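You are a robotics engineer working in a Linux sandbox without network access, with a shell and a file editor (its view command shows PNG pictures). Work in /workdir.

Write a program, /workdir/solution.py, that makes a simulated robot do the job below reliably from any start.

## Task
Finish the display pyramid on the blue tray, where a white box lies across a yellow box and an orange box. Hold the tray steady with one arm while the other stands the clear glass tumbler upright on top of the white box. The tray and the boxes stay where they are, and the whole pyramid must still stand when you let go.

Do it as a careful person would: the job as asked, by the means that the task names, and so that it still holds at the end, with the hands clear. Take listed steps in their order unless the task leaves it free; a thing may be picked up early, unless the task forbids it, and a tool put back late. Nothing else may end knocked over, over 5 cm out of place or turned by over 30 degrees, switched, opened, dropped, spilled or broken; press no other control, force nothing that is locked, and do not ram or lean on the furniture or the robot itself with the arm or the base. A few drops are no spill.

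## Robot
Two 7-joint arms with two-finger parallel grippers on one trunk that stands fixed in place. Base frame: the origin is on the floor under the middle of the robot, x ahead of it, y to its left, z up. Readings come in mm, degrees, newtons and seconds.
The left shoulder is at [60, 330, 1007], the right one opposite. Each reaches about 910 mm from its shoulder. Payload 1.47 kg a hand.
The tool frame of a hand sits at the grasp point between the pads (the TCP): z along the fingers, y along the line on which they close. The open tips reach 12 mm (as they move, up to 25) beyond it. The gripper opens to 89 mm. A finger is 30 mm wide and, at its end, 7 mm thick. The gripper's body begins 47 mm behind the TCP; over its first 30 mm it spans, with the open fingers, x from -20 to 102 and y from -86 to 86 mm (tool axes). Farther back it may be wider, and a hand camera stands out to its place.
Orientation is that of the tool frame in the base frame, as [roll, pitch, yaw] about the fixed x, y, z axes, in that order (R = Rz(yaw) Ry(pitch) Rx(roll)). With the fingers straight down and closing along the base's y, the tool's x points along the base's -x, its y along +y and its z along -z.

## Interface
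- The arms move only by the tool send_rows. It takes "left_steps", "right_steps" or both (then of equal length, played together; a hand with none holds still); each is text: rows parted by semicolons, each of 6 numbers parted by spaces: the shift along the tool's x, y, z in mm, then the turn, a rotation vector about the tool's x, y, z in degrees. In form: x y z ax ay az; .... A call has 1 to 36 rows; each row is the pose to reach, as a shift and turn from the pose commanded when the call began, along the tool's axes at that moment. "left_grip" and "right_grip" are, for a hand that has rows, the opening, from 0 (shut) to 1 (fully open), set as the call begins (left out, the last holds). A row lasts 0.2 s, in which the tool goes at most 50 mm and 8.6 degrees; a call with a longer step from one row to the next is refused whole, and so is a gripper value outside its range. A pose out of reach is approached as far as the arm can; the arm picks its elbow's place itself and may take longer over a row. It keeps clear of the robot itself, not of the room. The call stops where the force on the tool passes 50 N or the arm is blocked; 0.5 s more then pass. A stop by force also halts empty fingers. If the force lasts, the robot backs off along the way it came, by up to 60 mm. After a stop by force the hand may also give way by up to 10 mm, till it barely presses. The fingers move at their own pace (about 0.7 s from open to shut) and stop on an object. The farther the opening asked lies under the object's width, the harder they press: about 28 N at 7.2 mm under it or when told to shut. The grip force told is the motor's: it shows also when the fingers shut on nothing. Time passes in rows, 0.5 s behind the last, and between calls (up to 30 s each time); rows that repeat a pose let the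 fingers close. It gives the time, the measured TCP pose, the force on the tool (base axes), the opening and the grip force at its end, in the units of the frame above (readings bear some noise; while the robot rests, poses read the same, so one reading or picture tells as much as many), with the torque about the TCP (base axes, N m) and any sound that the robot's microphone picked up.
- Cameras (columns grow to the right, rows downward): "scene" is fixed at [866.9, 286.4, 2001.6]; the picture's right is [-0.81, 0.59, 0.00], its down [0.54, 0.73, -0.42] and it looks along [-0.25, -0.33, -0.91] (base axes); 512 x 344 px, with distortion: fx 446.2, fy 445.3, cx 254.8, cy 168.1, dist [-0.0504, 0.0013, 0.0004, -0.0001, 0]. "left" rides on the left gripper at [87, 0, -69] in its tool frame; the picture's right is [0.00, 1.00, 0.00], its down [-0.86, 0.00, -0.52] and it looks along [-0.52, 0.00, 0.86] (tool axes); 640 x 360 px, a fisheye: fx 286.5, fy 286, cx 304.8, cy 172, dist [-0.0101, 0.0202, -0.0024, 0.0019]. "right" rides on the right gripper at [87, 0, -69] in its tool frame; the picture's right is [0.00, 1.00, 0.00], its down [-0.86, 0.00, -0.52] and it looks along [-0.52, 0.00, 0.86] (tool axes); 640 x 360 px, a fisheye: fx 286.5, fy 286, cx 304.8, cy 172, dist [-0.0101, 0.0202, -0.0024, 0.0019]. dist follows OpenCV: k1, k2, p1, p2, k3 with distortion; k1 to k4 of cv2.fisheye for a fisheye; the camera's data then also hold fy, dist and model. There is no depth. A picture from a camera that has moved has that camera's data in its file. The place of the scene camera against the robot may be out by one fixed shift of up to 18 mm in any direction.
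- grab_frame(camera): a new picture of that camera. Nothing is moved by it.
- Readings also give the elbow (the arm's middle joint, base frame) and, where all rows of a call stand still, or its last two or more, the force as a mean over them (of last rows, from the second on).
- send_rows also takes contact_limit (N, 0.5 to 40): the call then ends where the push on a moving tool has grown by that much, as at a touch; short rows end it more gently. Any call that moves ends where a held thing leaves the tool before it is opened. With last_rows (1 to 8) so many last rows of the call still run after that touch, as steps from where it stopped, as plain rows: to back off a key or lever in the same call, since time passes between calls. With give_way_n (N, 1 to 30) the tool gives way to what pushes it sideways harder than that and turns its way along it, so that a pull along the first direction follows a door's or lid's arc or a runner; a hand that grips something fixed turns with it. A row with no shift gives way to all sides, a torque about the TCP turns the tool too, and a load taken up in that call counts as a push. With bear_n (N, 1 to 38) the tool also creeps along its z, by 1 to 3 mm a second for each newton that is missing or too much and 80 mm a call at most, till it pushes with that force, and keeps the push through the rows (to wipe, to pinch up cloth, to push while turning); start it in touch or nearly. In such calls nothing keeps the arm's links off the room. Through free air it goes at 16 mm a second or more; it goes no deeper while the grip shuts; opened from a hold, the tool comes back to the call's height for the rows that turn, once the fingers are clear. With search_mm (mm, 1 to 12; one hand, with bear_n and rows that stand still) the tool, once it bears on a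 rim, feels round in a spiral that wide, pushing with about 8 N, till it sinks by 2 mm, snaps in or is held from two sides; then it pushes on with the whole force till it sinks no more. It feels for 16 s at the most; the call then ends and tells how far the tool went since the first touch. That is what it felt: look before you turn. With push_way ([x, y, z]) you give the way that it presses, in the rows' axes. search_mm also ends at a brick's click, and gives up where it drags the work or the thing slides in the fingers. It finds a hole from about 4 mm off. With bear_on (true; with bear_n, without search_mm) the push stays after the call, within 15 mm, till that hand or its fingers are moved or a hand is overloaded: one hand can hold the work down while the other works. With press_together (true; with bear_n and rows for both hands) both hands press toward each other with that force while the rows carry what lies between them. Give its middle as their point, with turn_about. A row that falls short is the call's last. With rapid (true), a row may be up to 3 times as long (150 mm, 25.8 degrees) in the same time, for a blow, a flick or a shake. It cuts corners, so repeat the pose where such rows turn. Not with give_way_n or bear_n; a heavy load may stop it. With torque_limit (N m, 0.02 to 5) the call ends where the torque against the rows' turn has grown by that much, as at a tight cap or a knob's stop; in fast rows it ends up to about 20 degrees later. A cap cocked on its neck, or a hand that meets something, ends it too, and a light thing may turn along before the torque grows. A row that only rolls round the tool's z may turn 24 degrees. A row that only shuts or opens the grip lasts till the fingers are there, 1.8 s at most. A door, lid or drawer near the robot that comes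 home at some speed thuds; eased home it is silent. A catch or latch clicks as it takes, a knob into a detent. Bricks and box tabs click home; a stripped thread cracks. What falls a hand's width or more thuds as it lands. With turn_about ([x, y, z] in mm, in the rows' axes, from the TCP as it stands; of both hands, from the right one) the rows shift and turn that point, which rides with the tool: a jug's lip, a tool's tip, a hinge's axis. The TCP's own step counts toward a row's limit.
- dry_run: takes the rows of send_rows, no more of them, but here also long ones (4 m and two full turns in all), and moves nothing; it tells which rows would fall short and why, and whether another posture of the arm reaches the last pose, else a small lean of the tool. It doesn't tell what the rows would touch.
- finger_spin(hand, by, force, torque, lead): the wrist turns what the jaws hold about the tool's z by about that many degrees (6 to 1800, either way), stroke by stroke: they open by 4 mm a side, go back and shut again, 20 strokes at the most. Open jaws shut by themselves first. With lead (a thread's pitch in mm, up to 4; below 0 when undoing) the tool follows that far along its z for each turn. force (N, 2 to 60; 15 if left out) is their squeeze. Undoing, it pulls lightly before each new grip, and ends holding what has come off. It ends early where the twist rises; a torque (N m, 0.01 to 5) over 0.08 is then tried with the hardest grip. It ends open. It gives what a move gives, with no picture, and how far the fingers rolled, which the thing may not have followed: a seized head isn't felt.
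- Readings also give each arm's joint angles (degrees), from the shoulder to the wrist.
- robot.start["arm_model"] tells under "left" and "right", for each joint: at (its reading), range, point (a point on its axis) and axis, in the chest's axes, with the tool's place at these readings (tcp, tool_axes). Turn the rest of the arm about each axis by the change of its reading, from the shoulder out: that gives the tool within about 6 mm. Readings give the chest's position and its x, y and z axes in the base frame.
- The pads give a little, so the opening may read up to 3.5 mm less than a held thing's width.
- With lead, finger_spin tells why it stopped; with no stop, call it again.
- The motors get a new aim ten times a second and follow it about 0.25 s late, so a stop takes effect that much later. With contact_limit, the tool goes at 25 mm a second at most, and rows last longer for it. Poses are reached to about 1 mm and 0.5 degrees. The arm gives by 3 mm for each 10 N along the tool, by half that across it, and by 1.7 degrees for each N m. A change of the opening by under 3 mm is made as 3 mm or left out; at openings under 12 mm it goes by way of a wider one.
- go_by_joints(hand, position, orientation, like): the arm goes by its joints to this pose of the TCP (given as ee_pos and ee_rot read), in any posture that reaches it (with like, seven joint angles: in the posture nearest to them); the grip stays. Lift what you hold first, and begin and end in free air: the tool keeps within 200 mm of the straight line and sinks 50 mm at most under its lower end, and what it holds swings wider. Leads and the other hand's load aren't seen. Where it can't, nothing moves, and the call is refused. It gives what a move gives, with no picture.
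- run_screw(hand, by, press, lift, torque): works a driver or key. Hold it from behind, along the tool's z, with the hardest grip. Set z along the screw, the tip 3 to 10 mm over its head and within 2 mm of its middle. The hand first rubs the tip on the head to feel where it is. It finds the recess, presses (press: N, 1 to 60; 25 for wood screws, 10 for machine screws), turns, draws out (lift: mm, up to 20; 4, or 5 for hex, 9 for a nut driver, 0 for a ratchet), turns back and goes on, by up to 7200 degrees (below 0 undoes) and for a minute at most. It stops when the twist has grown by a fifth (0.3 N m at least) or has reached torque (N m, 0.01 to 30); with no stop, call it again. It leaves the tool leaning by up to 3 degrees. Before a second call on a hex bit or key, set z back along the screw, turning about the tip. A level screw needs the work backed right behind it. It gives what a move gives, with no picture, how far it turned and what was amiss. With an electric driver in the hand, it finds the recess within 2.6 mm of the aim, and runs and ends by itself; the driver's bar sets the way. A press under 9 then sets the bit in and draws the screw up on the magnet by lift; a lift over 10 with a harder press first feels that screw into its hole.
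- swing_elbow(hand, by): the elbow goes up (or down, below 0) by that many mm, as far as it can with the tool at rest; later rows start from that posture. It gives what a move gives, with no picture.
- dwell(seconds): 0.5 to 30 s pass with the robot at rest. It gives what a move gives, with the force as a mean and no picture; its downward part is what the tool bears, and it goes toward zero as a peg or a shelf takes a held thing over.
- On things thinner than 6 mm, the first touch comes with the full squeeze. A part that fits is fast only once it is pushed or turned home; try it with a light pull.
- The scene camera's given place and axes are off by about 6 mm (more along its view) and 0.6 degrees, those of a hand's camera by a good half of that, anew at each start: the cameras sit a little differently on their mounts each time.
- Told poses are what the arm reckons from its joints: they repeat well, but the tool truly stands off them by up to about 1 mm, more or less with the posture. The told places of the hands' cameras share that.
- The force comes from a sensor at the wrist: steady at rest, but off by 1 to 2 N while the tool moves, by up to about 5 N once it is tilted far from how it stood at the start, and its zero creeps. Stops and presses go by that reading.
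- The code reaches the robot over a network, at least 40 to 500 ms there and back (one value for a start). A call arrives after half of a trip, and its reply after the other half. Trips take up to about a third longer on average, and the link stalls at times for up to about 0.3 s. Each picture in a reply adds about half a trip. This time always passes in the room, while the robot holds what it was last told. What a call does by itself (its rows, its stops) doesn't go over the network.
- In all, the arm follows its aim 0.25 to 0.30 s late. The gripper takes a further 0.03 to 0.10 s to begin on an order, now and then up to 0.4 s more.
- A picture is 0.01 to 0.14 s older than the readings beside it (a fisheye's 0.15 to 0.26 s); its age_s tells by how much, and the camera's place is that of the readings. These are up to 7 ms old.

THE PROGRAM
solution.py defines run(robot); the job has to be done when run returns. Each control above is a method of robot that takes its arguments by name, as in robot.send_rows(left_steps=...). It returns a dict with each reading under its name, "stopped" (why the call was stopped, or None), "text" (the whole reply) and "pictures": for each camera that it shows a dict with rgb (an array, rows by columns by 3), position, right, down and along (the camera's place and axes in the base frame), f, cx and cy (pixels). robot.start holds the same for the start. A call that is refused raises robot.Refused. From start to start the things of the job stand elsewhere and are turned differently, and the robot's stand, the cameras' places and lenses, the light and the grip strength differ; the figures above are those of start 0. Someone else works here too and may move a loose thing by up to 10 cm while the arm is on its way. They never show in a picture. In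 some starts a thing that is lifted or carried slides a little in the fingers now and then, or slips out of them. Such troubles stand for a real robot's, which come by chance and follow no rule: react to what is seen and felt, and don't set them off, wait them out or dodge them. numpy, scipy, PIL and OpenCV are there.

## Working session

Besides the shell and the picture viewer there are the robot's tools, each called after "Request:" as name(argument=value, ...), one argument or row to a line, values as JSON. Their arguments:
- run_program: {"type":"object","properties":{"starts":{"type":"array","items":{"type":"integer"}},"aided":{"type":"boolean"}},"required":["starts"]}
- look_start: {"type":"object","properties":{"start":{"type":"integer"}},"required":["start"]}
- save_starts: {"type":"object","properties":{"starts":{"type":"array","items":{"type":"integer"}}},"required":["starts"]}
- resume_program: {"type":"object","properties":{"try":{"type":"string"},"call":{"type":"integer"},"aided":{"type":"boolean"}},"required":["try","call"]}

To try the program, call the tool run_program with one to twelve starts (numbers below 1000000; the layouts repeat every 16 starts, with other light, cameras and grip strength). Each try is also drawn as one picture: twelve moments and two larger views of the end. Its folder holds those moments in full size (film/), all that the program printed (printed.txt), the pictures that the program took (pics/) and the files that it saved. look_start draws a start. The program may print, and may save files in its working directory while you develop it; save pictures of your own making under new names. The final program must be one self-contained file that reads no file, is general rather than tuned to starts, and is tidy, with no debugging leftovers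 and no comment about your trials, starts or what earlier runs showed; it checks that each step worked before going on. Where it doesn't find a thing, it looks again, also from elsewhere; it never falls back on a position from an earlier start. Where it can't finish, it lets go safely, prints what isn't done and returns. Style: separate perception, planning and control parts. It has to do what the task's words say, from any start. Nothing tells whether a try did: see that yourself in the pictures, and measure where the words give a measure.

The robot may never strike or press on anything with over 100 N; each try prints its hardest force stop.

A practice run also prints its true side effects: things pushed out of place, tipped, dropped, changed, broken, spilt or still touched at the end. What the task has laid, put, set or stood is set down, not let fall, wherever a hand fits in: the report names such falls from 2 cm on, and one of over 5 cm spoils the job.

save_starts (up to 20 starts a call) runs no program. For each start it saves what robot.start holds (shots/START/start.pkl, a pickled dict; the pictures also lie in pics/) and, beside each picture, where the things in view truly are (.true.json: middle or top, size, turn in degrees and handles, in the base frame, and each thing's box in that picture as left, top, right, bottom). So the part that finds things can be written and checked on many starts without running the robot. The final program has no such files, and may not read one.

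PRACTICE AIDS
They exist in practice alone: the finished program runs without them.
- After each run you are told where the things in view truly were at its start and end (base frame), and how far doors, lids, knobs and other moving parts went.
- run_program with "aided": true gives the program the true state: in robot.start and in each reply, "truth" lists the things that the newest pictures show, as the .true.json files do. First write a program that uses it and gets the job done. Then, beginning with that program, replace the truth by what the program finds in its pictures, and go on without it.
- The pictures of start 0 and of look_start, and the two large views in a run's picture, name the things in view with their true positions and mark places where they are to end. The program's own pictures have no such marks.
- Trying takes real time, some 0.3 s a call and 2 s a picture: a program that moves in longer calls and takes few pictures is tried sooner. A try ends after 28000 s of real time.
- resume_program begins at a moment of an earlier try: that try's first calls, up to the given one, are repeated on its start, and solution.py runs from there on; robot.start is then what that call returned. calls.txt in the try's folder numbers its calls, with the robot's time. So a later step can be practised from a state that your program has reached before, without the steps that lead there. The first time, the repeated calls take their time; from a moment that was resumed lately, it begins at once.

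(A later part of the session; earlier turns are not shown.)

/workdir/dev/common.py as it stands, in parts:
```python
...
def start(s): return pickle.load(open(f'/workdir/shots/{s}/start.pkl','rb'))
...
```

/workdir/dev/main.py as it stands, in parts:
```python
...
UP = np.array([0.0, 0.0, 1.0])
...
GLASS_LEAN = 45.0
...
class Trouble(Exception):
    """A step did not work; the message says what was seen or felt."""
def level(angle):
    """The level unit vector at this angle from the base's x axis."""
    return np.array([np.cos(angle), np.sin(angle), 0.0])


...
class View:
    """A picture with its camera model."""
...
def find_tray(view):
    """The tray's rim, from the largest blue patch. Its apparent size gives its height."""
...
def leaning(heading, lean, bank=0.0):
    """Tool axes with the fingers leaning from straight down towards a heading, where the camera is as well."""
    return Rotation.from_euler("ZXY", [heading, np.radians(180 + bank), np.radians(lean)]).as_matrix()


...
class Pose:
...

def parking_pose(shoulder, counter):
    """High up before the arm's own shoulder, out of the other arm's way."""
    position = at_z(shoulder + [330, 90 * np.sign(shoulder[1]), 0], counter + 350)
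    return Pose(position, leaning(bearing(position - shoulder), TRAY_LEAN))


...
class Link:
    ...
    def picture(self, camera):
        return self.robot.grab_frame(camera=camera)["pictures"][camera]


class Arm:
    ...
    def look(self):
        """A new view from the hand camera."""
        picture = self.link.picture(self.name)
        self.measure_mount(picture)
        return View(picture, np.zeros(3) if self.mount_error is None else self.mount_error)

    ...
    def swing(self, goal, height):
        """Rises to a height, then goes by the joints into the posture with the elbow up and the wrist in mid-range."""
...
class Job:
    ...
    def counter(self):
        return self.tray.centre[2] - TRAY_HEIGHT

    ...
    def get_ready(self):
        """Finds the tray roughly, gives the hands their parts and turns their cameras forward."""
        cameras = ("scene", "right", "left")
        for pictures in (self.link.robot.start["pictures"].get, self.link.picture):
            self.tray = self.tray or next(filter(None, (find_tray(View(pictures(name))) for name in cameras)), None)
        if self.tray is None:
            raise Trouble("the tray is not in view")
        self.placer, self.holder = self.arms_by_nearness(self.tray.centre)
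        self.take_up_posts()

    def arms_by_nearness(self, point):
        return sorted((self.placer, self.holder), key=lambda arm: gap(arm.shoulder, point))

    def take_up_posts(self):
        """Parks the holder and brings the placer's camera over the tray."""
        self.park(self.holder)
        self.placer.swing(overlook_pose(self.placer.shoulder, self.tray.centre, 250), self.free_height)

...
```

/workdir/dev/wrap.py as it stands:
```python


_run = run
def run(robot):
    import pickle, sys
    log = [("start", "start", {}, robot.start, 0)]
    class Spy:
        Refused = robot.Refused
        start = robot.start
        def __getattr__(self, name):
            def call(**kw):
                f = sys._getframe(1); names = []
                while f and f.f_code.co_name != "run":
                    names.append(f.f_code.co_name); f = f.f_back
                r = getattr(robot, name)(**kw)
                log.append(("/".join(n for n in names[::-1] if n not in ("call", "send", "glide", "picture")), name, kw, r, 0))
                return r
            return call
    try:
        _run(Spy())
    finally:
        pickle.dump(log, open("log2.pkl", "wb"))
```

Request:
run_program(
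  starts=[1000,1001,1002,1003,1004,1005,1006,1007,1008,1009,1010,1011],
)

```text
start 1000: the program ran to its end; ended at 80 s after 51 calls; force stops 0; side effects: none; picture: runs/016_start1000/film.png
truly, at the start (base frame, mm): stock tray middle [800.0, -150.0, 737.0], turned -90.0 degrees; tumbler middle [657.0, 164.0, 766.0], turned -92.0 degrees; valve box middle [800.0, -170.0, 741.0], turned 0.0 degrees; paper bag middle [710.0, 450.0, 796.0]; box of 30 mm screws middle [740.0, -80.0, 745.0], turned -90.0 degrees; valve box lid middle [800.0, -173.0, 758.0], turned to -0.0 degrees (shut 0.0, open 170.0); kitchen scale tare button middle [874.0, 335.0, 739.0], slid to -0.0 (shut 0.0, open 2.0); box of 40 mm screws middle [860.0, -80.0, 745.0], turned -90.0 degrees
truly, at the end (base frame, mm): stock tray middle [800.0, -150.0, 737.0], turned -90.0 degrees; tumbler middle [800.0, -168.0, 805.0], turned -118.0 degrees; valve box middle [800.0, -171.0, 741.0], turned 0.0 degrees; valve box lid middle [800.0, -174.0, 758.0], turned to -0.0 degrees (shut 0.0, open 170.0); box of 30 mm screws middle [740.0, -80.0, 745.0], turned -90.0 degrees; box of 40 mm screws middle [860.0, -80.0, 745.0], turned -90.0 degrees; paper bag middle [710.0, 450.0, 796.0]; lid middle [700.0, -600.0, 930.0], turned -90.0 degrees
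truly, parts that move: valve box lid turns from 0 (shut) to 170 (open) degrees: -0 at the start, -0 to -0 on the way, -0 at the end; kitchen scale tare button slides from 0 (shut) to 2 (open) mm: -0 at the start, -0 to -0 on the way, -0 at the end
Done: the glass stands upright on the white box, and both hands are clear.

start 1001: the program ran to its end; ended at 112 s after 61 calls; force stops 0; side effects: none; picture: runs/016_start1001/film.png
truly, at the start (base frame, mm): stock tray middle [750.0, -150.0, 737.0], turned -90.0 degrees; tumbler middle [676.0, 198.0, 766.0], turned -145.0 degrees; valve box middle [750.0, -170.0, 741.0], turned 0.0 degrees; paper bag middle [660.0, 450.0, 796.0]; box of 30 mm screws middle [690.0, -80.0, 745.0], turned -90.0 degrees; valve box lid middle [750.0, -173.0, 758.0], turned to -0.0 degrees (shut 0.0, open 170.0)
truly, at the end (base frame, mm): stock tray middle [750.0, -150.0, 737.0], turned -90.0 degrees; tumbler middle [748.0, -169.0, 805.0], turned -169.0 degrees; valve box middle [750.0, -170.0, 741.0], turned 0.0 degrees; valve box lid middle [750.0, -173.0, 758.0], turned to -0.0 degrees (shut 0.0, open 170.0); box of 30 mm screws middle [690.0, -80.0, 745.0], turned -90.0 degrees; box of 40 mm screws middle [810.0, -80.0, 745.0], turned -90.0 degrees; paper bag middle [660.0, 450.0, 796.0]; lid middle [650.0, -600.0, 930.0], turned -90.0 degrees
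truly, parts that move: valve box lid turns from 0 (shut) to 170 (open) degrees: -0 at the start, -0 to -0 on the way, -0 at the end; kitchen scale tare button slides from 0 (shut) to 2 (open) mm: -0 at the start, -0 to -0 on the way, -0 at the end
Done: the glass stands upright on the white box, and both hands are clear.

start 1002: the program ran to its end; ended at 95 s after 50 calls; force stops 0; side effects: none; picture: runs/016_start1002/film.png
truly, at the start (base frame, mm): stock tray middle [700.0, -150.0, 737.0], turned -90.0 degrees; tumbler middle [563.0, 297.0, 766.0], turned 81.0 degrees; valve box middle [700.0, -170.0, 741.0], turned 0.0 degrees; lid middle [600.0, -600.0, 930.0], turned -90.0 degrees; water bottle middle [600.0, -600.0, 826.0], turned -90.0 degrees; paper bag middle [610.0, 450.0, 796.0]; kitchen scale tare button middle [774.0, 335.0, 739.0], slid to -0.0 (shut 0.0, open 2.0); box of 30 mm screws middle [640.0, -80.0, 745.0], turned -90.0 degrees; box of 40 mm screws middle [760.0, -80.0, 745.0], turned -90.0 degrees; soap dish middle [873.0, -981.0, 863.0], turned -88.0 degrees
truly, at the end (base frame, mm): stock tray middle [700.0, -150.0, 737.0], turned -90.0 degrees; tumbler middle [702.0, -169.0, 805.0], turned 44.0 degrees; valve box middle [700.0, -170.0, 741.0], turned 0.0 degrees; valve box lid middle [700.0, -173.0, 758.0], turned to -0.0 degrees (shut 0.0, open 170.0); box of 30 mm screws middle [640.0, -80.0, 745.0], turned -90.0 degrees; paper bag middle [610.0, 450.0, 796.0]; box of 40 mm screws middle [760.0, -80.0, 745.0], turned -90.0 degrees; lid middle [600.0, -600.0, 930.0], turned -90.0 degrees
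truly, parts that move: kitchen scale tare button slides from 0 (shut) to 2 (open) mm: -0 at the start, -0 to -0 on the way, -0 at the end; valve box lid turns from 0 (shut) to 170 (open) degrees: -0 at the start, -0 to -0 on the way, -0 at the end; angle valve handle turns from 0 (shut) to 90 (open) degrees: 0 at the start, 0 to 0 on the way, 0 at the end; angle valve handle turns from 0 (shut) to 90 (open) degrees: 0 at the start, 0 to 0 on the way, 0 at the end
Done: the glass stands upright on the white box, and both hands are clear.

start 1003: the program ran to its end; ended at 79 s after 47 calls; force stops 0; side effects: none; picture: runs/016_start1003/film.png
truly, at the start (base frame, mm): stock tray middle [750.0, -150.0, 737.0], turned -90.0 degrees; tumbler middle [654.0, 103.0, 766.0], turned 142.0 degrees; valve box middle [750.0, -170.0, 741.0], turned 0.0 degrees; valve box lid middle [750.0, -173.0, 758.0], turned to -0.0 degrees (shut 0.0, open 170.0); box of 30 mm screws middle [690.0, -80.0, 745.0], turned -90.0 degrees; lid middle [650.0, -600.0, 930.0], turned -90.0 degrees; water bottle middle [650.0, -600.0, 826.0], turned -90.0 degrees; box of 40 mm screws middle [810.0, -80.0, 745.0], turned -90.0 degrees
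truly, at the end (base frame, mm): stock tray middle [750.0, -150.0, 737.0], turned -90.0 degrees; tumbler middle [751.0, -170.0, 805.0], turned 120.0 degrees; valve box middle [750.0, -171.0, 741.0], turned 0.0 degrees; valve box lid middle [750.0, -174.0, 758.0], turned to -0.0 degrees (shut 0.0, open 170.0); box of 30 mm screws middle [690.0, -80.0, 745.0], turned -90.0 degrees; box of 40 mm screws middle [810.0, -80.0, 745.0], turned -90.0 degrees; paper bag middle [660.0, 450.0, 796.0]; lid middle [650.0, -600.0, 930.0], turned -90.0 degrees
truly, parts that move: valve box lid turns from 0 (shut) to 170 (open) degrees: -0 at the start, -0 to -0 on the way, -0 at the end; kitchen scale tare button slides from 0 (shut) to 2 (open) mm: -0 at the start, -0 to -0 on the way, -0 at the end
Done: the glass stands upright on the white box, and both hands are clear.

start 1004: the program ran to its end; ended at 73 s after 49 calls; force stops 0; side effects: none; picture: runs/016_start1004/film.png
truly, at the start (base frame, mm): stock tray middle [750.0, -100.0, 737.0], turned -90.0 degrees; tumbler middle [570.0, 345.0, 766.0], turned -108.0 degrees; valve box middle [750.0, -120.0, 741.0], turned 0.0 degrees; box of 30 mm screws middle [690.0, -30.0, 745.0], turned -90.0 degrees; valve box lid middle [750.0, -123.0, 758.0], turned to -0.0 degrees (shut 0.0, open 170.0); paper bag middle [660.0, 500.0, 796.0]
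truly, at the end (base frame, mm): stock tray middle [750.0, -101.0, 737.0], turned -90.0 degrees; tumbler middle [749.0, -121.0, 805.0], turned -144.0 degrees; valve box middle [750.0, -121.0, 741.0], turned 0.0 degrees; valve box lid middle [750.0, -124.0, 758.0], turned to -0.0 degrees (shut 0.0, open 170.0); box of 30 mm screws middle [690.0, -31.0, 745.0], turned -90.0 degrees; box of 40 mm screws middle [810.0, -31.0, 745.0], turned -90.0 degrees; paper bag middle [660.0, 500.0, 796.0]; lid middle [650.0, -550.0, 930.0], turned -90.0 degrees
truly, parts that move: valve box lid turns from 0 (shut) to 170 (open) degrees: -0 at the start, -0 to -0 on the way, -0 at the end; kitchen scale tare button slides from 0 (shut) to 2 (open) mm: -0 at the start, -0 to -0 on the way, -0 at the end
Done: the glass stands upright on the white box, and both hands are clear.

start 1005: the program ran to its end; ended at 80 s after 53 calls; force stops 0; side effects: none; picture: runs/016_start1005/film.png
truly, at the start (base frame, mm): stock tray middle [750.0, -150.0, 737.0], turned -90.0 degrees; tumbler middle [619.0, 146.0, 766.0], turned 85.0 degrees; valve box middle [750.0, -170.0, 741.0], turned 0.0 degrees; paper bag middle [660.0, 450.0, 796.0]; box of 30 mm screws middle [690.0, -80.0, 745.0], turned -90.0 degrees; valve box lid middle [750.0, -173.0, 758.0], turned to -0.0 degrees (shut 0.0, open 170.0)
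truly, at the end (base frame, mm): stock tray middle [750.0, -150.0, 737.0], turned -90.0 degrees; tumbler middle [749.0, -167.0, 805.0], turned 64.0 degrees; valve box middle [750.0, -170.0, 741.0], turned 0.0 degrees; valve box lid middle [750.0, -173.0, 758.0], turned to -0.0 degrees (shut 0.0, open 170.0); box of 30 mm screws middle [690.0, -80.0, 745.0], turned -90.0 degrees; box of 40 mm screws middle [810.0, -80.0, 745.0], turned -90.0 degrees; paper bag middle [660.0, 450.0, 796.0]; lid middle [650.0, -600.0, 930.0], turned -90.0 degrees
truly, parts that move: valve box lid turns from 0 (shut) to 170 (open) degrees: -0 at the start, -0 to -0 on the way, -0 at the end; kitchen scale tare button slides from 0 (shut) to 2 (open) mm: -0 at the start, -0 to -0 on the way, -0 at the end
Done: the glass stands upright on the white box, and both hands are clear.

start 1006: the program ran to its end; ended at 83 s after 52 calls; force stops 0; side effects: none; picture: runs/016_start1006/film.png
truly, at the start (base frame, mm): stock tray middle [700.0, -100.0, 737.0], turned -90.0 degrees; tumbler middle [636.0, 234.0, 766.0], turned 21.0 degrees; valve box middle [700.0, -120.0, 741.0], turned 0.0 degrees; box of 30 mm screws middle [640.0, -30.0, 745.0], turned -90.0 degrees; valve box lid middle [700.0, -123.0, 758.0], turned to -0.0 degrees (shut 0.0, open 170.0); paper bag middle [610.0, 500.0, 796.0]; box of 40 mm screws middle [760.0, -30.0, 745.0], turned -90.0 degrees; kitchen scale tare button middle [774.0, 385.0, 739.0], slid to -0.0 (shut 0.0, open 2.0); lid middle [600.0, -550.0, 930.0], turned -90.0 degrees
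truly, at the end (base frame, mm): stock tray middle [700.0, -100.0, 737.0], turned -90.0 degrees; tumbler middle [703.0, -119.0, 805.0], turned -5.0 degrees; valve box middle [700.0, -120.0, 741.0], turned 0.0 degrees; valve box lid middle [700.0, -123.0, 758.0], turned to -0.0 degrees (shut 0.0, open 170.0); box of 30 mm screws middle [640.0, -30.0, 745.0], turned -90.0 degrees; box of 40 mm screws middle [760.0, -30.0, 745.0], turned -90.0 degrees; paper bag middle [610.0, 500.0, 796.0]; lid middle [600.0, -550.0, 930.0], turned -90.0 degrees
truly, parts that move: valve box lid turns from 0 (shut) to 170 (open) degrees: -0 at the start, -0 to -0 on the way, -0 at the end; kitchen scale tare button slides from 0 (shut) to 2 (open) mm: -0 at the start, -0 to -0 on the way, -0 at the end
Done: the glass stands upright on the white box, and both hands are clear.

start 1007: the program ran to its end; ended at 74 s after 49 calls; force stops 0; side effects: none; picture: runs/016_start1007/film.png
truly, at the start (base frame, mm): stock tray middle [800.0, -150.0, 737.0], turned -90.0 degrees; tumbler middle [634.0, 263.0, 766.0], turned 20.0 degrees; valve box middle [800.0, -170.0, 741.0], turned 0.0 degrees; paper bag middle [710.0, 450.0, 796.0]; box of 30 mm screws middle [740.0, -80.0, 745.0], turned -90.0 degrees
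truly, at the end (base frame, mm): stock tray middle [800.0, -151.0, 737.0], turned -90.0 degrees; tumbler middle [801.0, -169.0, 805.0], turned -14.0 degrees; valve box middle [800.0, -170.0, 741.0], turned 0.0 degrees; valve box lid middle [800.0, -173.0, 758.0], turned to -0.0 degrees (shut 0.0, open 170.0); box of 30 mm screws middle [740.0, -80.0, 745.0], turned -90.0 degrees; box of 40 mm screws middle [860.0, -80.0, 745.0], turned -90.0 degrees; lid middle [700.0, -600.0, 930.0], turned -90.0 degrees; paper bag middle [710.0, 450.0, 796.0]
truly, parts that move: valve box lid turns from 0 (shut) to 170 (open) degrees: -0 at the start, -0 to -0 on the way, -0 at the end; kitchen scale tare button slides from 0 (shut) to 2 (open) mm: -0 at the start, -0 to -0 on the way, -0 at the end
Done: the glass stands upright on the white box, and both hands are clear.

start 1008: the program ran to its end; ended at 78 s after 49 calls; force stops 0; side effects: none; picture: runs/016_start1008/film.png
truly, at the start (base frame, mm): stock tray middle [750.0, -200.0, 737.0], turned -90.0 degrees; tumbler middle [614.0, 130.0, 766.0], turned 81.0 degrees; valve box middle [750.0, -220.0, 741.0], turned 0.0 degrees; paper bag middle [660.0, 400.0, 796.0]; box of 30 mm screws middle [690.0, -130.0, 745.0], turned -90.0 degrees; valve box lid middle [750.0, -223.0, 758.0], turned to -0.0 degrees (shut 0.0, open 170.0)
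truly, at the end (base frame, mm): stock tray middle [750.0, -199.0, 737.0], turned -90.0 degrees; tumbler middle [749.0, -219.0, 805.0], turned 58.0 degrees; valve box middle [750.0, -220.0, 741.0], turned 0.0 degrees; valve box lid middle [750.0, -223.0, 758.0], turned to -0.0 degrees (shut 0.0, open 170.0); box of 30 mm screws middle [690.0, -130.0, 745.0], turned -90.0 degrees; box of 40 mm screws middle [810.0, -129.0, 745.0], turned -90.0 degrees; paper bag middle [660.0, 400.0, 796.0]; lid middle [650.0, -650.0, 930.0], turned -90.0 degrees
truly, parts that move: valve box lid turns from 0 (shut) to 170 (open) degrees: -0 at the start, -0 to -0 on the way, -0 at the end; kitchen scale tare button slides from 0 (shut) to 2 (open) mm: -0 at the start, -0 to -0 on the way, -0 at the end
Done: the glass stands upright on the white box, and both hands are clear.

start 1009: the program ran to its end; ended at 92 s after 50 calls; force stops 0; side effects: none; picture: runs/016_start1009/film.png
truly, at the start (base frame, mm): stock tray middle [750.0, -150.0, 737.0], turned -90.0 degrees; tumbler middle [612.0, 134.0, 766.0], turned 129.0 degrees; valve box middle [750.0, -170.0, 741.0], turned 0.0 degrees; box of 30 mm screws middle [690.0, -80.0, 745.0], turned -90.0 degrees; paper bag middle [660.0, 450.0, 796.0]; valve box lid middle [750.0, -173.0, 758.0], turned to -0.0 degrees (shut 0.0, open 170.0)
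truly, at the end (base frame, mm): stock tray middle [750.0, -150.0, 737.0], turned -90.0 degrees; tumbler middle [748.0, -171.0, 805.0], turned 97.0 degrees; valve box middle [750.0, -170.0, 741.0], turned 0.0 degrees; valve box lid middle [750.0, -173.0, 758.0], turned to -0.0 degrees (shut 0.0, open 170.0); box of 30 mm screws middle [690.0, -80.0, 745.0], turned -90.0 degrees; box of 40 mm screws middle [810.0, -80.0, 745.0], turned -90.0 degrees; paper bag middle [660.0, 450.0, 796.0]; lid middle [650.0, -600.0, 930.0], turned -90.0 degrees
truly, parts that move: valve box lid turns from 0 (shut) to 170 (open) degrees: -0 at the start, -0 to -0 on the way, -0 at the end; kitchen scale tare button slides from 0 (shut) to 2 (open) mm: -0 at the start, -0 to -0 on the way, -0 at the end
Done: the glass stands upright on the white box, and both hands are clear.

start 1010: the program ran to its end; ended at 82 s after 50 calls; force stops 0; side effects: none; picture: runs/016_start1010/film.png
truly, at the start (base frame, mm): stock tray middle [750.0, -150.0, 737.0], turned -90.0 degrees; tumbler middle [696.0, 193.0, 766.0], turned -64.0 degrees; valve box middle [750.0, -170.0, 741.0], turned 0.0 degrees; lid middle [650.0, -600.0, 930.0], turned -90.0 degrees; valve box lid middle [750.0, -173.0, 758.0], turned to -0.0 degrees (shut 0.0, open 170.0); water bottle middle [650.0, -600.0, 826.0], turned -90.0 degrees; box of 30 mm screws middle [690.0, -80.0, 745.0], turned -90.0 degrees; box of 40 mm screws middle [810.0, -80.0, 745.0], turned -90.0 degrees; paper bag middle [660.0, 450.0, 796.0]
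truly, at the end (base frame, mm): stock tray middle [750.0, -150.0, 737.0], turned -90.0 degrees; tumbler middle [751.0, -170.0, 805.0], turned -90.0 degrees; valve box middle [750.0, -170.0, 741.0], turned 0.0 degrees; valve box lid middle [750.0, -173.0, 758.0], turned to -0.0 degrees (shut 0.0, open 170.0); box of 30 mm screws middle [690.0, -80.0, 745.0], turned -90.0 degrees; box of 40 mm screws middle [810.0, -80.0, 745.0], turned -90.0 degrees; paper bag middle [660.0, 450.0, 796.0]; lid middle [650.0, -600.0, 930.0], turned -90.0 degrees
truly, parts that move: valve box lid turns from 0 (shut) to 170 (open) degrees: -0 at the start, -0 to -0 on the way, -0 at the end; kitchen scale tare button slides from 0 (shut) to 2 (open) mm: -0 at the start, -0 to -0 on the way, -0 at the end
Done: the glass stands upright on the white box, and both hands are clear.

start 1011: the program ran to its end; ended at 77 s after 51 calls; force stops 0; side effects: none; picture: runs/016_start1011/film.png
truly, at the start (base frame, mm): stock tray middle [750.0, -150.0, 737.0], turned -90.0 degrees; tumbler middle [624.0, 133.0, 766.0], turned 157.0 degrees; valve box middle [750.0, -170.0, 741.0], turned 0.0 degrees; box of 30 mm screws middle [690.0, -80.0, 745.0], turned -90.0 degrees; paper bag middle [660.0, 450.0, 796.0]; valve box lid middle [750.0, -173.0, 758.0], turned to -0.0 degrees (shut 0.0, open 170.0)
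truly, at the end (base frame, mm): stock tray middle [750.0, -150.0, 737.0], turned -90.0 degrees; tumbler middle [747.0, -168.0, 805.0], turned 131.0 degrees; valve box middle [750.0, -170.0, 741.0], turned 0.0 degrees; valve box lid middle [750.0, -173.0, 758.0], turned to -0.0 degrees (shut 0.0, open 170.0); box of 30 mm screws middle [690.0, -80.0, 745.0], turned -90.0 degrees; box of 40 mm screws middle [810.0, -80.0, 745.0], turned -90.0 degrees; paper bag middle [660.0, 450.0, 796.0]; lid middle [650.0, -600.0, 930.0], turned -90.0 degrees
truly, parts that move: valve box lid turns from 0 (shut) to 170 (open) degrees: -0 at the start, -0 to -0 on the way, -0 at the end; kitchen scale tare button slides from 0 (shut) to 2 (open) mm: -0 at the start, -0 to -0 on the way, -0 at the end
Done: the glass stands upright on the white box, and both hands are clear.
```

View /workdir/runs/016_start1001/film.png

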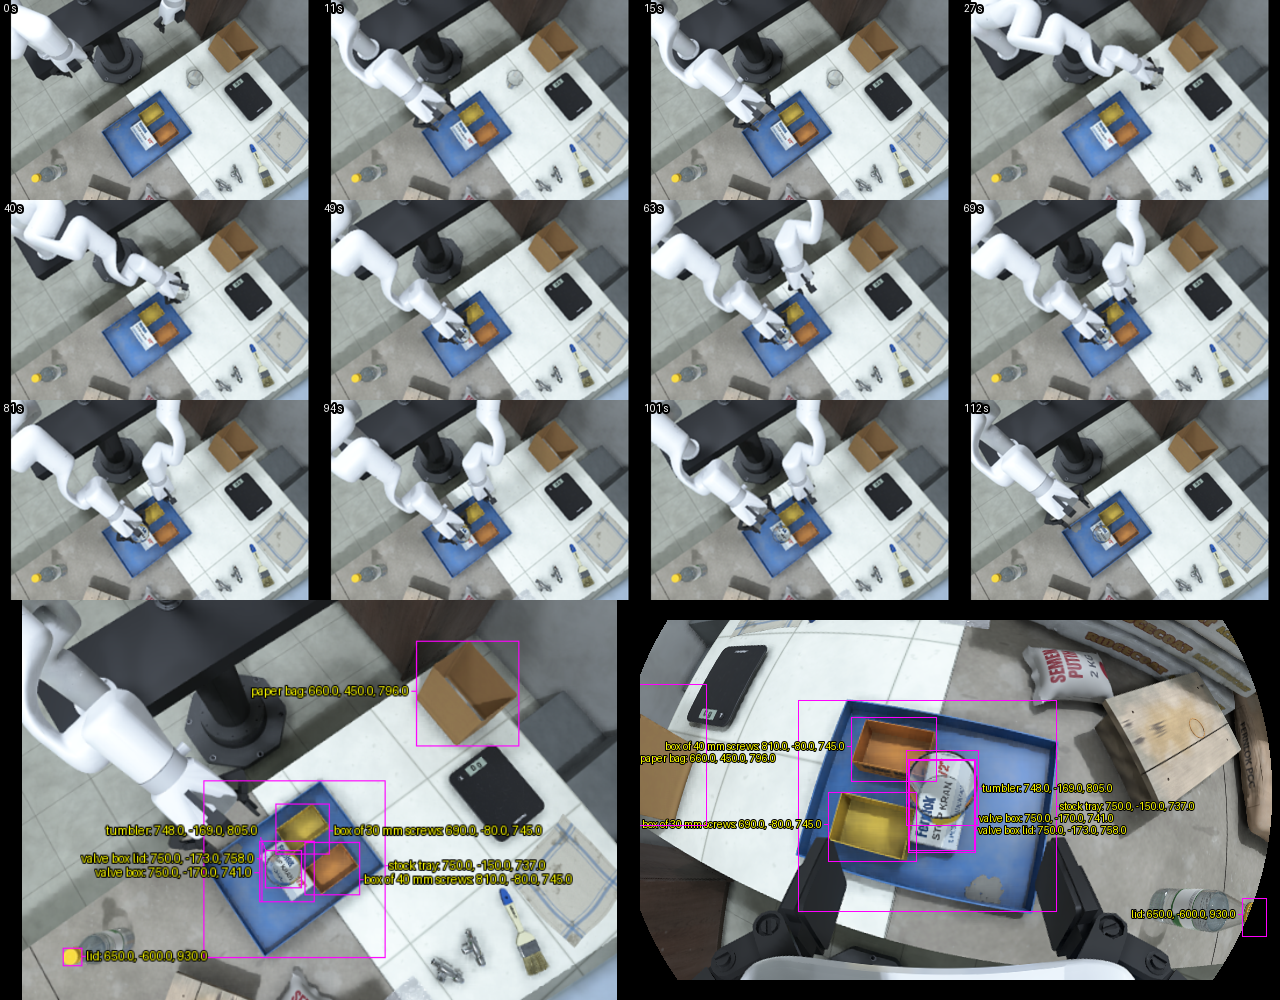

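View /workdir/runs/016_start1006/film.png

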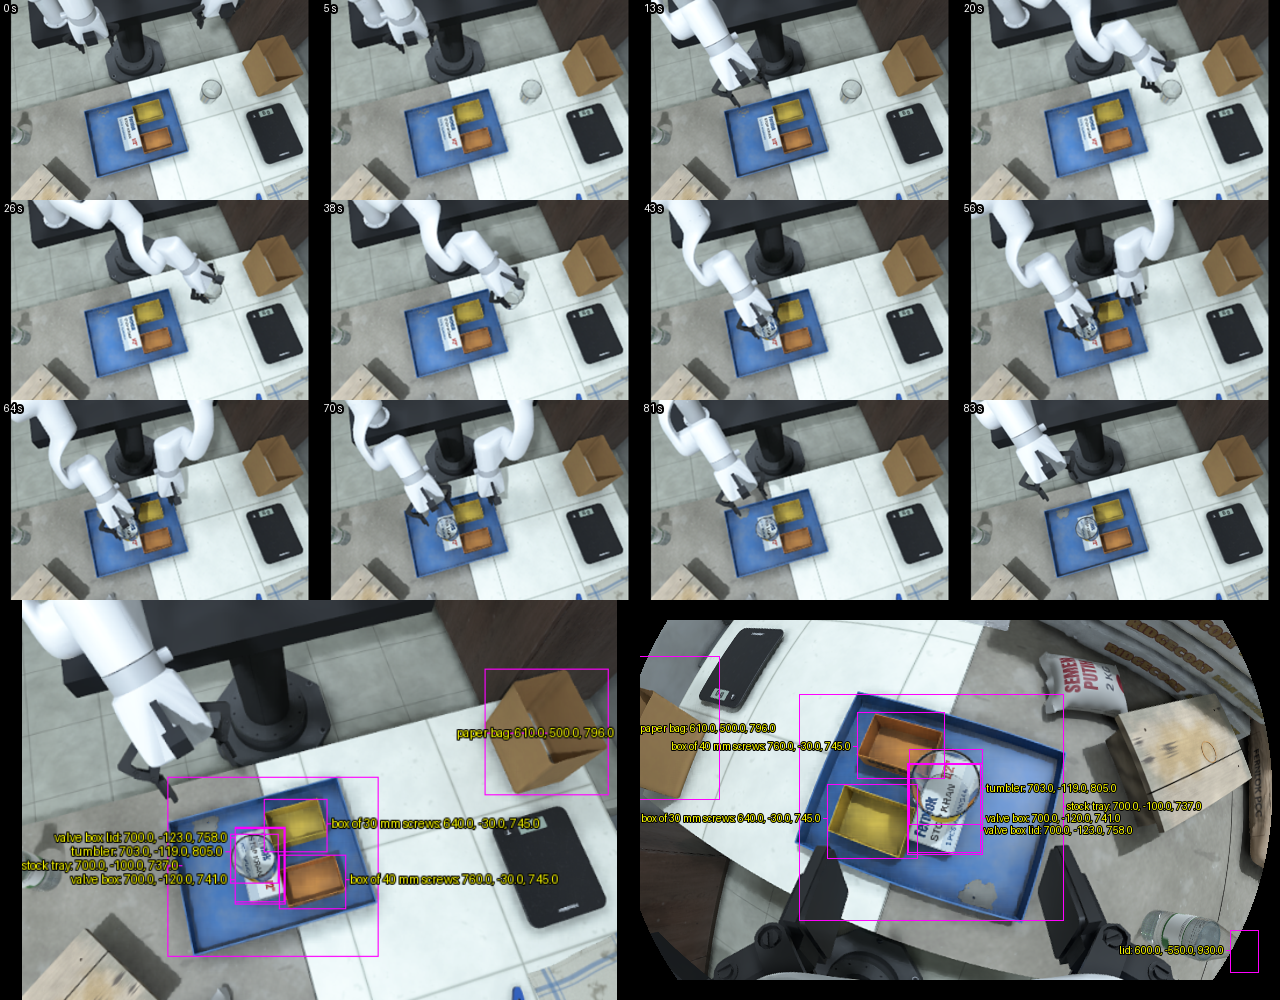

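```bash
cd /workdir && cp dev/main.py dev/main_v5.py && python - <<'EOF'
p='dev/main.py'; s=open(p).read()
def rep(a,b):
    global s
    assert s.count(a)==1,(s.count(a),a)
    s=s.replace(a,b)
rep('''        cameras = ("scene", "right", "left")
        for pictures in (self.link.robot.start["pictures"].get, self.link.picture):
            self.tray = self.tray or next(filter(None, (find_tray(View(pictures(name))) for name in cameras)), None)
        if self.tray is None:
            raise Trouble("the tray is not in view")
        self.placer, self.holder = self.arms_by_nearness(self.tray.centre)
        self.take_up_posts()
''','''        self.tray = next(filter(None, map(find_tray, self.wide_views())), None)
        if self.tray is None:
            raise Trouble("the tray was not found")
        self.placer, self.holder = self.arms_by_nearness(self.tray.centre)
        self.take_up_posts()

    def wide_views(self):
        """The pictures of the start, then new ones with the hand cameras turned out over the counter."""
        for camera in ("scene", "right", "left"):
            yield View(self.link.robot.start["pictures"][camera])
        for heading, arm in product(np.radians([0, -25, 25]), (self.placer, self.holder)):
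            pose = scanning_pose(arm.shoulder, heading)
            arm.swing(pose, pose.position[2])
            yield arm.look()
            yield View(self.link.picture("scene"))
''')
rep('''def parking_pose(shoulder, counter):''','''def scanning_pose(shoulder, heading):
    """Above the height of the arm's own shoulder, with the camera looking out in one direction."""
    return Pose(shoulder + 450 * level(heading) + 60 * UP, leaning(heading, GLASS_LEAN))


def parking_pose(shoulder, counter):''')
open(p,'w').write(s)
EOF
cat > dev/blind.py <<'EOF'


_wide = Job.wide_views
def _blind(self):
    """dev only: hides the first pictures and the scene camera, and goes through all scanning poses"""
    seen = [v for v in list(_wide(self))[3:] if v.fisheye]
    for v in seen:
        t = find_tray(v); print("scan", v.eye.round(), t and (t.centre.round(), round(t.support, 2)))
    yield from seen
Job.wide_views = _blind
EOF
cat dev/main.py dev/blind.py dev/wrap.py > solution.py && python -c "import solution"
```

```text
(no output)
```

Request:
run_program(
  starts=[0,12,15],
  aided=true,
)

```text
start 0: the program ran to its end; ended at 127 s after 89 calls; force stops 0; side effects: none; picture: runs/017_start0/film.png
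truly, at the start (base frame, mm): stock tray middle [750.0, -200.0, 737.0], turned -90.0 degrees; tumbler middle [614.0, 130.0, 766.0], turned 81.0 degrees; valve box middle [750.0, -220.0, 741.0], turned 0.0 degrees; lid middle [650.0, -650.0, 930.0], turned -90.0 degrees; valve box lid middle [750.0, -223.0, 758.0], turned to -0.0 degrees (shut 0.0, open 170.0); box of 30 mm screws middle [690.0, -130.0, 745.0], turned -90.0 degrees; paper bag middle [660.0, 400.0, 796.0]; water bottle middle [650.0, -650.0, 826.0], turned -90.0 degrees
truly, at the end (base frame, mm): stock tray middle [750.0, -201.0, 737.0], turned -90.0 degrees; tumbler middle [751.0, -218.0, 805.0], turned 54.0 degrees; valve box middle [750.0, -220.0, 741.0], turned 0.0 degrees; valve box lid middle [750.0, -223.0, 758.0], turned to -0.0 degrees (shut 0.0, open 170.0); box of 30 mm screws middle [690.0, -130.0, 745.0], turned -90.0 degrees; box of 40 mm screws middle [810.0, -130.0, 745.0], turned -90.0 degrees; paper bag middle [660.0, 400.0, 796.0]; lid middle [650.0, -650.0, 930.0], turned -90.0 degrees
truly, parts that move: valve box lid turns from 0 (shut) to 170 (open) degrees: -0 at the start, -0 to -0 on the way, -0 at the end; kitchen scale tare button slides from 0 (shut) to 2 (open) mm: -0 at the start, -0 to -0 on the way, -0 at the end
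scan [ 520. -329. 1184.] (array([ 753., -198.,  759.]), np.float64(0.92))
scan [ 524.  330. 1181.] (array([ 758., -205.,  747.]), np.float64(0.95))
scan [ 477. -524. 1183.] (array([ 752., -200.,  756.]), np.float64(1.0))
scan [ 481.  131. 1180.] (array([ 750., -201.,  752.]), np.float64(0.77))
scan [ 476. -134. 1184.] (array([ 755., -194.,  758.]), np.float64(0.99))
scan [ 481.  526. 1181.] None
Starting over: the glass has slid 21 mm down in the fingers
Done: the glass stands upright on the white box, and both hands are clear.

start 12: the program ran to its end; ended at 91 s after 69 calls; force stops 0; side effects: none; picture: runs/017_start12/film.png
truly, at the start (base frame, mm): stock tray middle [750.0, -100.0, 737.0], turned -90.0 degrees; tumbler middle [570.0, 345.0, 766.0], turned -108.0 degrees; valve box middle [750.0, -120.0, 741.0], turned 0.0 degrees; box of 30 mm screws middle [690.0, -30.0, 745.0], turned -90.0 degrees; valve box lid middle [750.0, -123.0, 758.0], turned to -0.0 degrees (shut 0.0, open 170.0); paper bag middle [660.0, 500.0, 796.0]
truly, at the end (base frame, mm): stock tray middle [750.0, -100.0, 737.0], turned -90.0 degrees; tumbler middle [750.0, -120.0, 805.0], turned -144.0 degrees; valve box middle [750.0, -120.0, 741.0], turned 0.0 degrees; valve box lid middle [750.0, -123.0, 758.0], turned to -0.0 degrees (shut 0.0, open 170.0); box of 30 mm screws middle [690.0, -30.0, 745.0], turned -90.0 degrees; box of 40 mm screws middle [810.0, -30.0, 745.0], turned -90.0 degrees; paper bag middle [660.0, 500.0, 796.0]; lid middle [650.0, -550.0, 930.0], turned -90.0 degrees
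truly, parts that move: valve box lid turns from 0 (shut) to 170 (open) degrees: -0 at the start, -0 to -0 on the way, -0 at the end; kitchen scale tare button slides from 0 (shut) to 2 (open) mm: -0 at the start, -0 to -0 on the way, -0 at the end
scan [ 522. -326. 1179.] (array([756., -97., 752.]), np.float64(0.8))
scan [ 523.  326. 1180.] (array([ 756., -103.,  751.]), np.float64(0.88))
scan [ 481. -521. 1178.] (array([ 756., -103.,  749.]), np.float64(0.96))
scan [ 478.  130. 1179.] (array([ 755., -104.,  754.]), np.float64(0.8))
scan [ 478. -130. 1178.] (array([ 751., -100.,  756.]), np.float64(1.0))
scan [ 482.  523. 1179.] (array([ 753., -104.,  749.]), np.float64(0.59))
Done: the glass stands upright on the white box, and both hands are clear.

start 15: the program ran to its end; ended at 91 s after 67 calls; force stops 0; side effects: none; picture: runs/017_start15/film.png
truly, at the start (base frame, mm): stock tray middle [800.0, -150.0, 737.0], turned -90.0 degrees; tumbler middle [634.0, 263.0, 766.0], turned 20.0 degrees; valve box middle [800.0, -170.0, 741.0], turned 0.0 degrees
truly, at the end (base frame, mm): stock tray middle [800.0, -151.0, 737.0], turned -90.0 degrees; tumbler middle [798.0, -170.0, 805.0], turned -14.0 degrees; valve box middle [800.0, -171.0, 741.0], turned 0.0 degrees; valve box lid middle [800.0, -174.0, 758.0], turned to -0.0 degrees (shut 0.0, open 170.0); box of 30 mm screws middle [740.0, -81.0, 745.0], turned -90.0 degrees; box of 40 mm screws middle [860.0, -81.0, 745.0], turned -90.0 degrees; lid middle [700.0, -600.0, 930.0], turned -90.0 degrees; paper bag middle [710.0, 450.0, 796.0]
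truly, parts that move: valve box lid turns from 0 (shut) to 170 (open) degrees: -0 at the start, -0 to -0 on the way, -0 at the end; kitchen scale tare button slides from 0 (shut) to 2 (open) mm: -0 at the start, -0 to -0 on the way, -0 at the end
scan [ 520. -329. 1176.] (array([ 800., -152.,  751.]), np.float64(0.98))
scan [ 519.  329. 1170.] (array([ 800., -151.,  754.]), np.float64(0.98))
scan [ 477. -524. 1175.] (array([ 804., -150.,  749.]), np.float64(0.96))
scan [ 477.  136. 1170.] (array([ 805., -162.,  746.]), np.float64(0.64))
scan [ 476. -135. 1176.] (array([ 799., -152.,  751.]), np.float64(0.98))
scan [ 477.  525. 1169.] None
Done: the glass stands upright on the white box, and both hands are clear.
```

```bash
cd /workdir && cp dev/main.py solution.py && python -c "import solution" && awk 'length>120{print FNR": "length}' solution.py; grep -nE "truth|pickle|open\(|dev only" solution.py; md5sum solution.py
```

```text
08c5b88e75ec709f48d594d35a5cb694  solution.py
```

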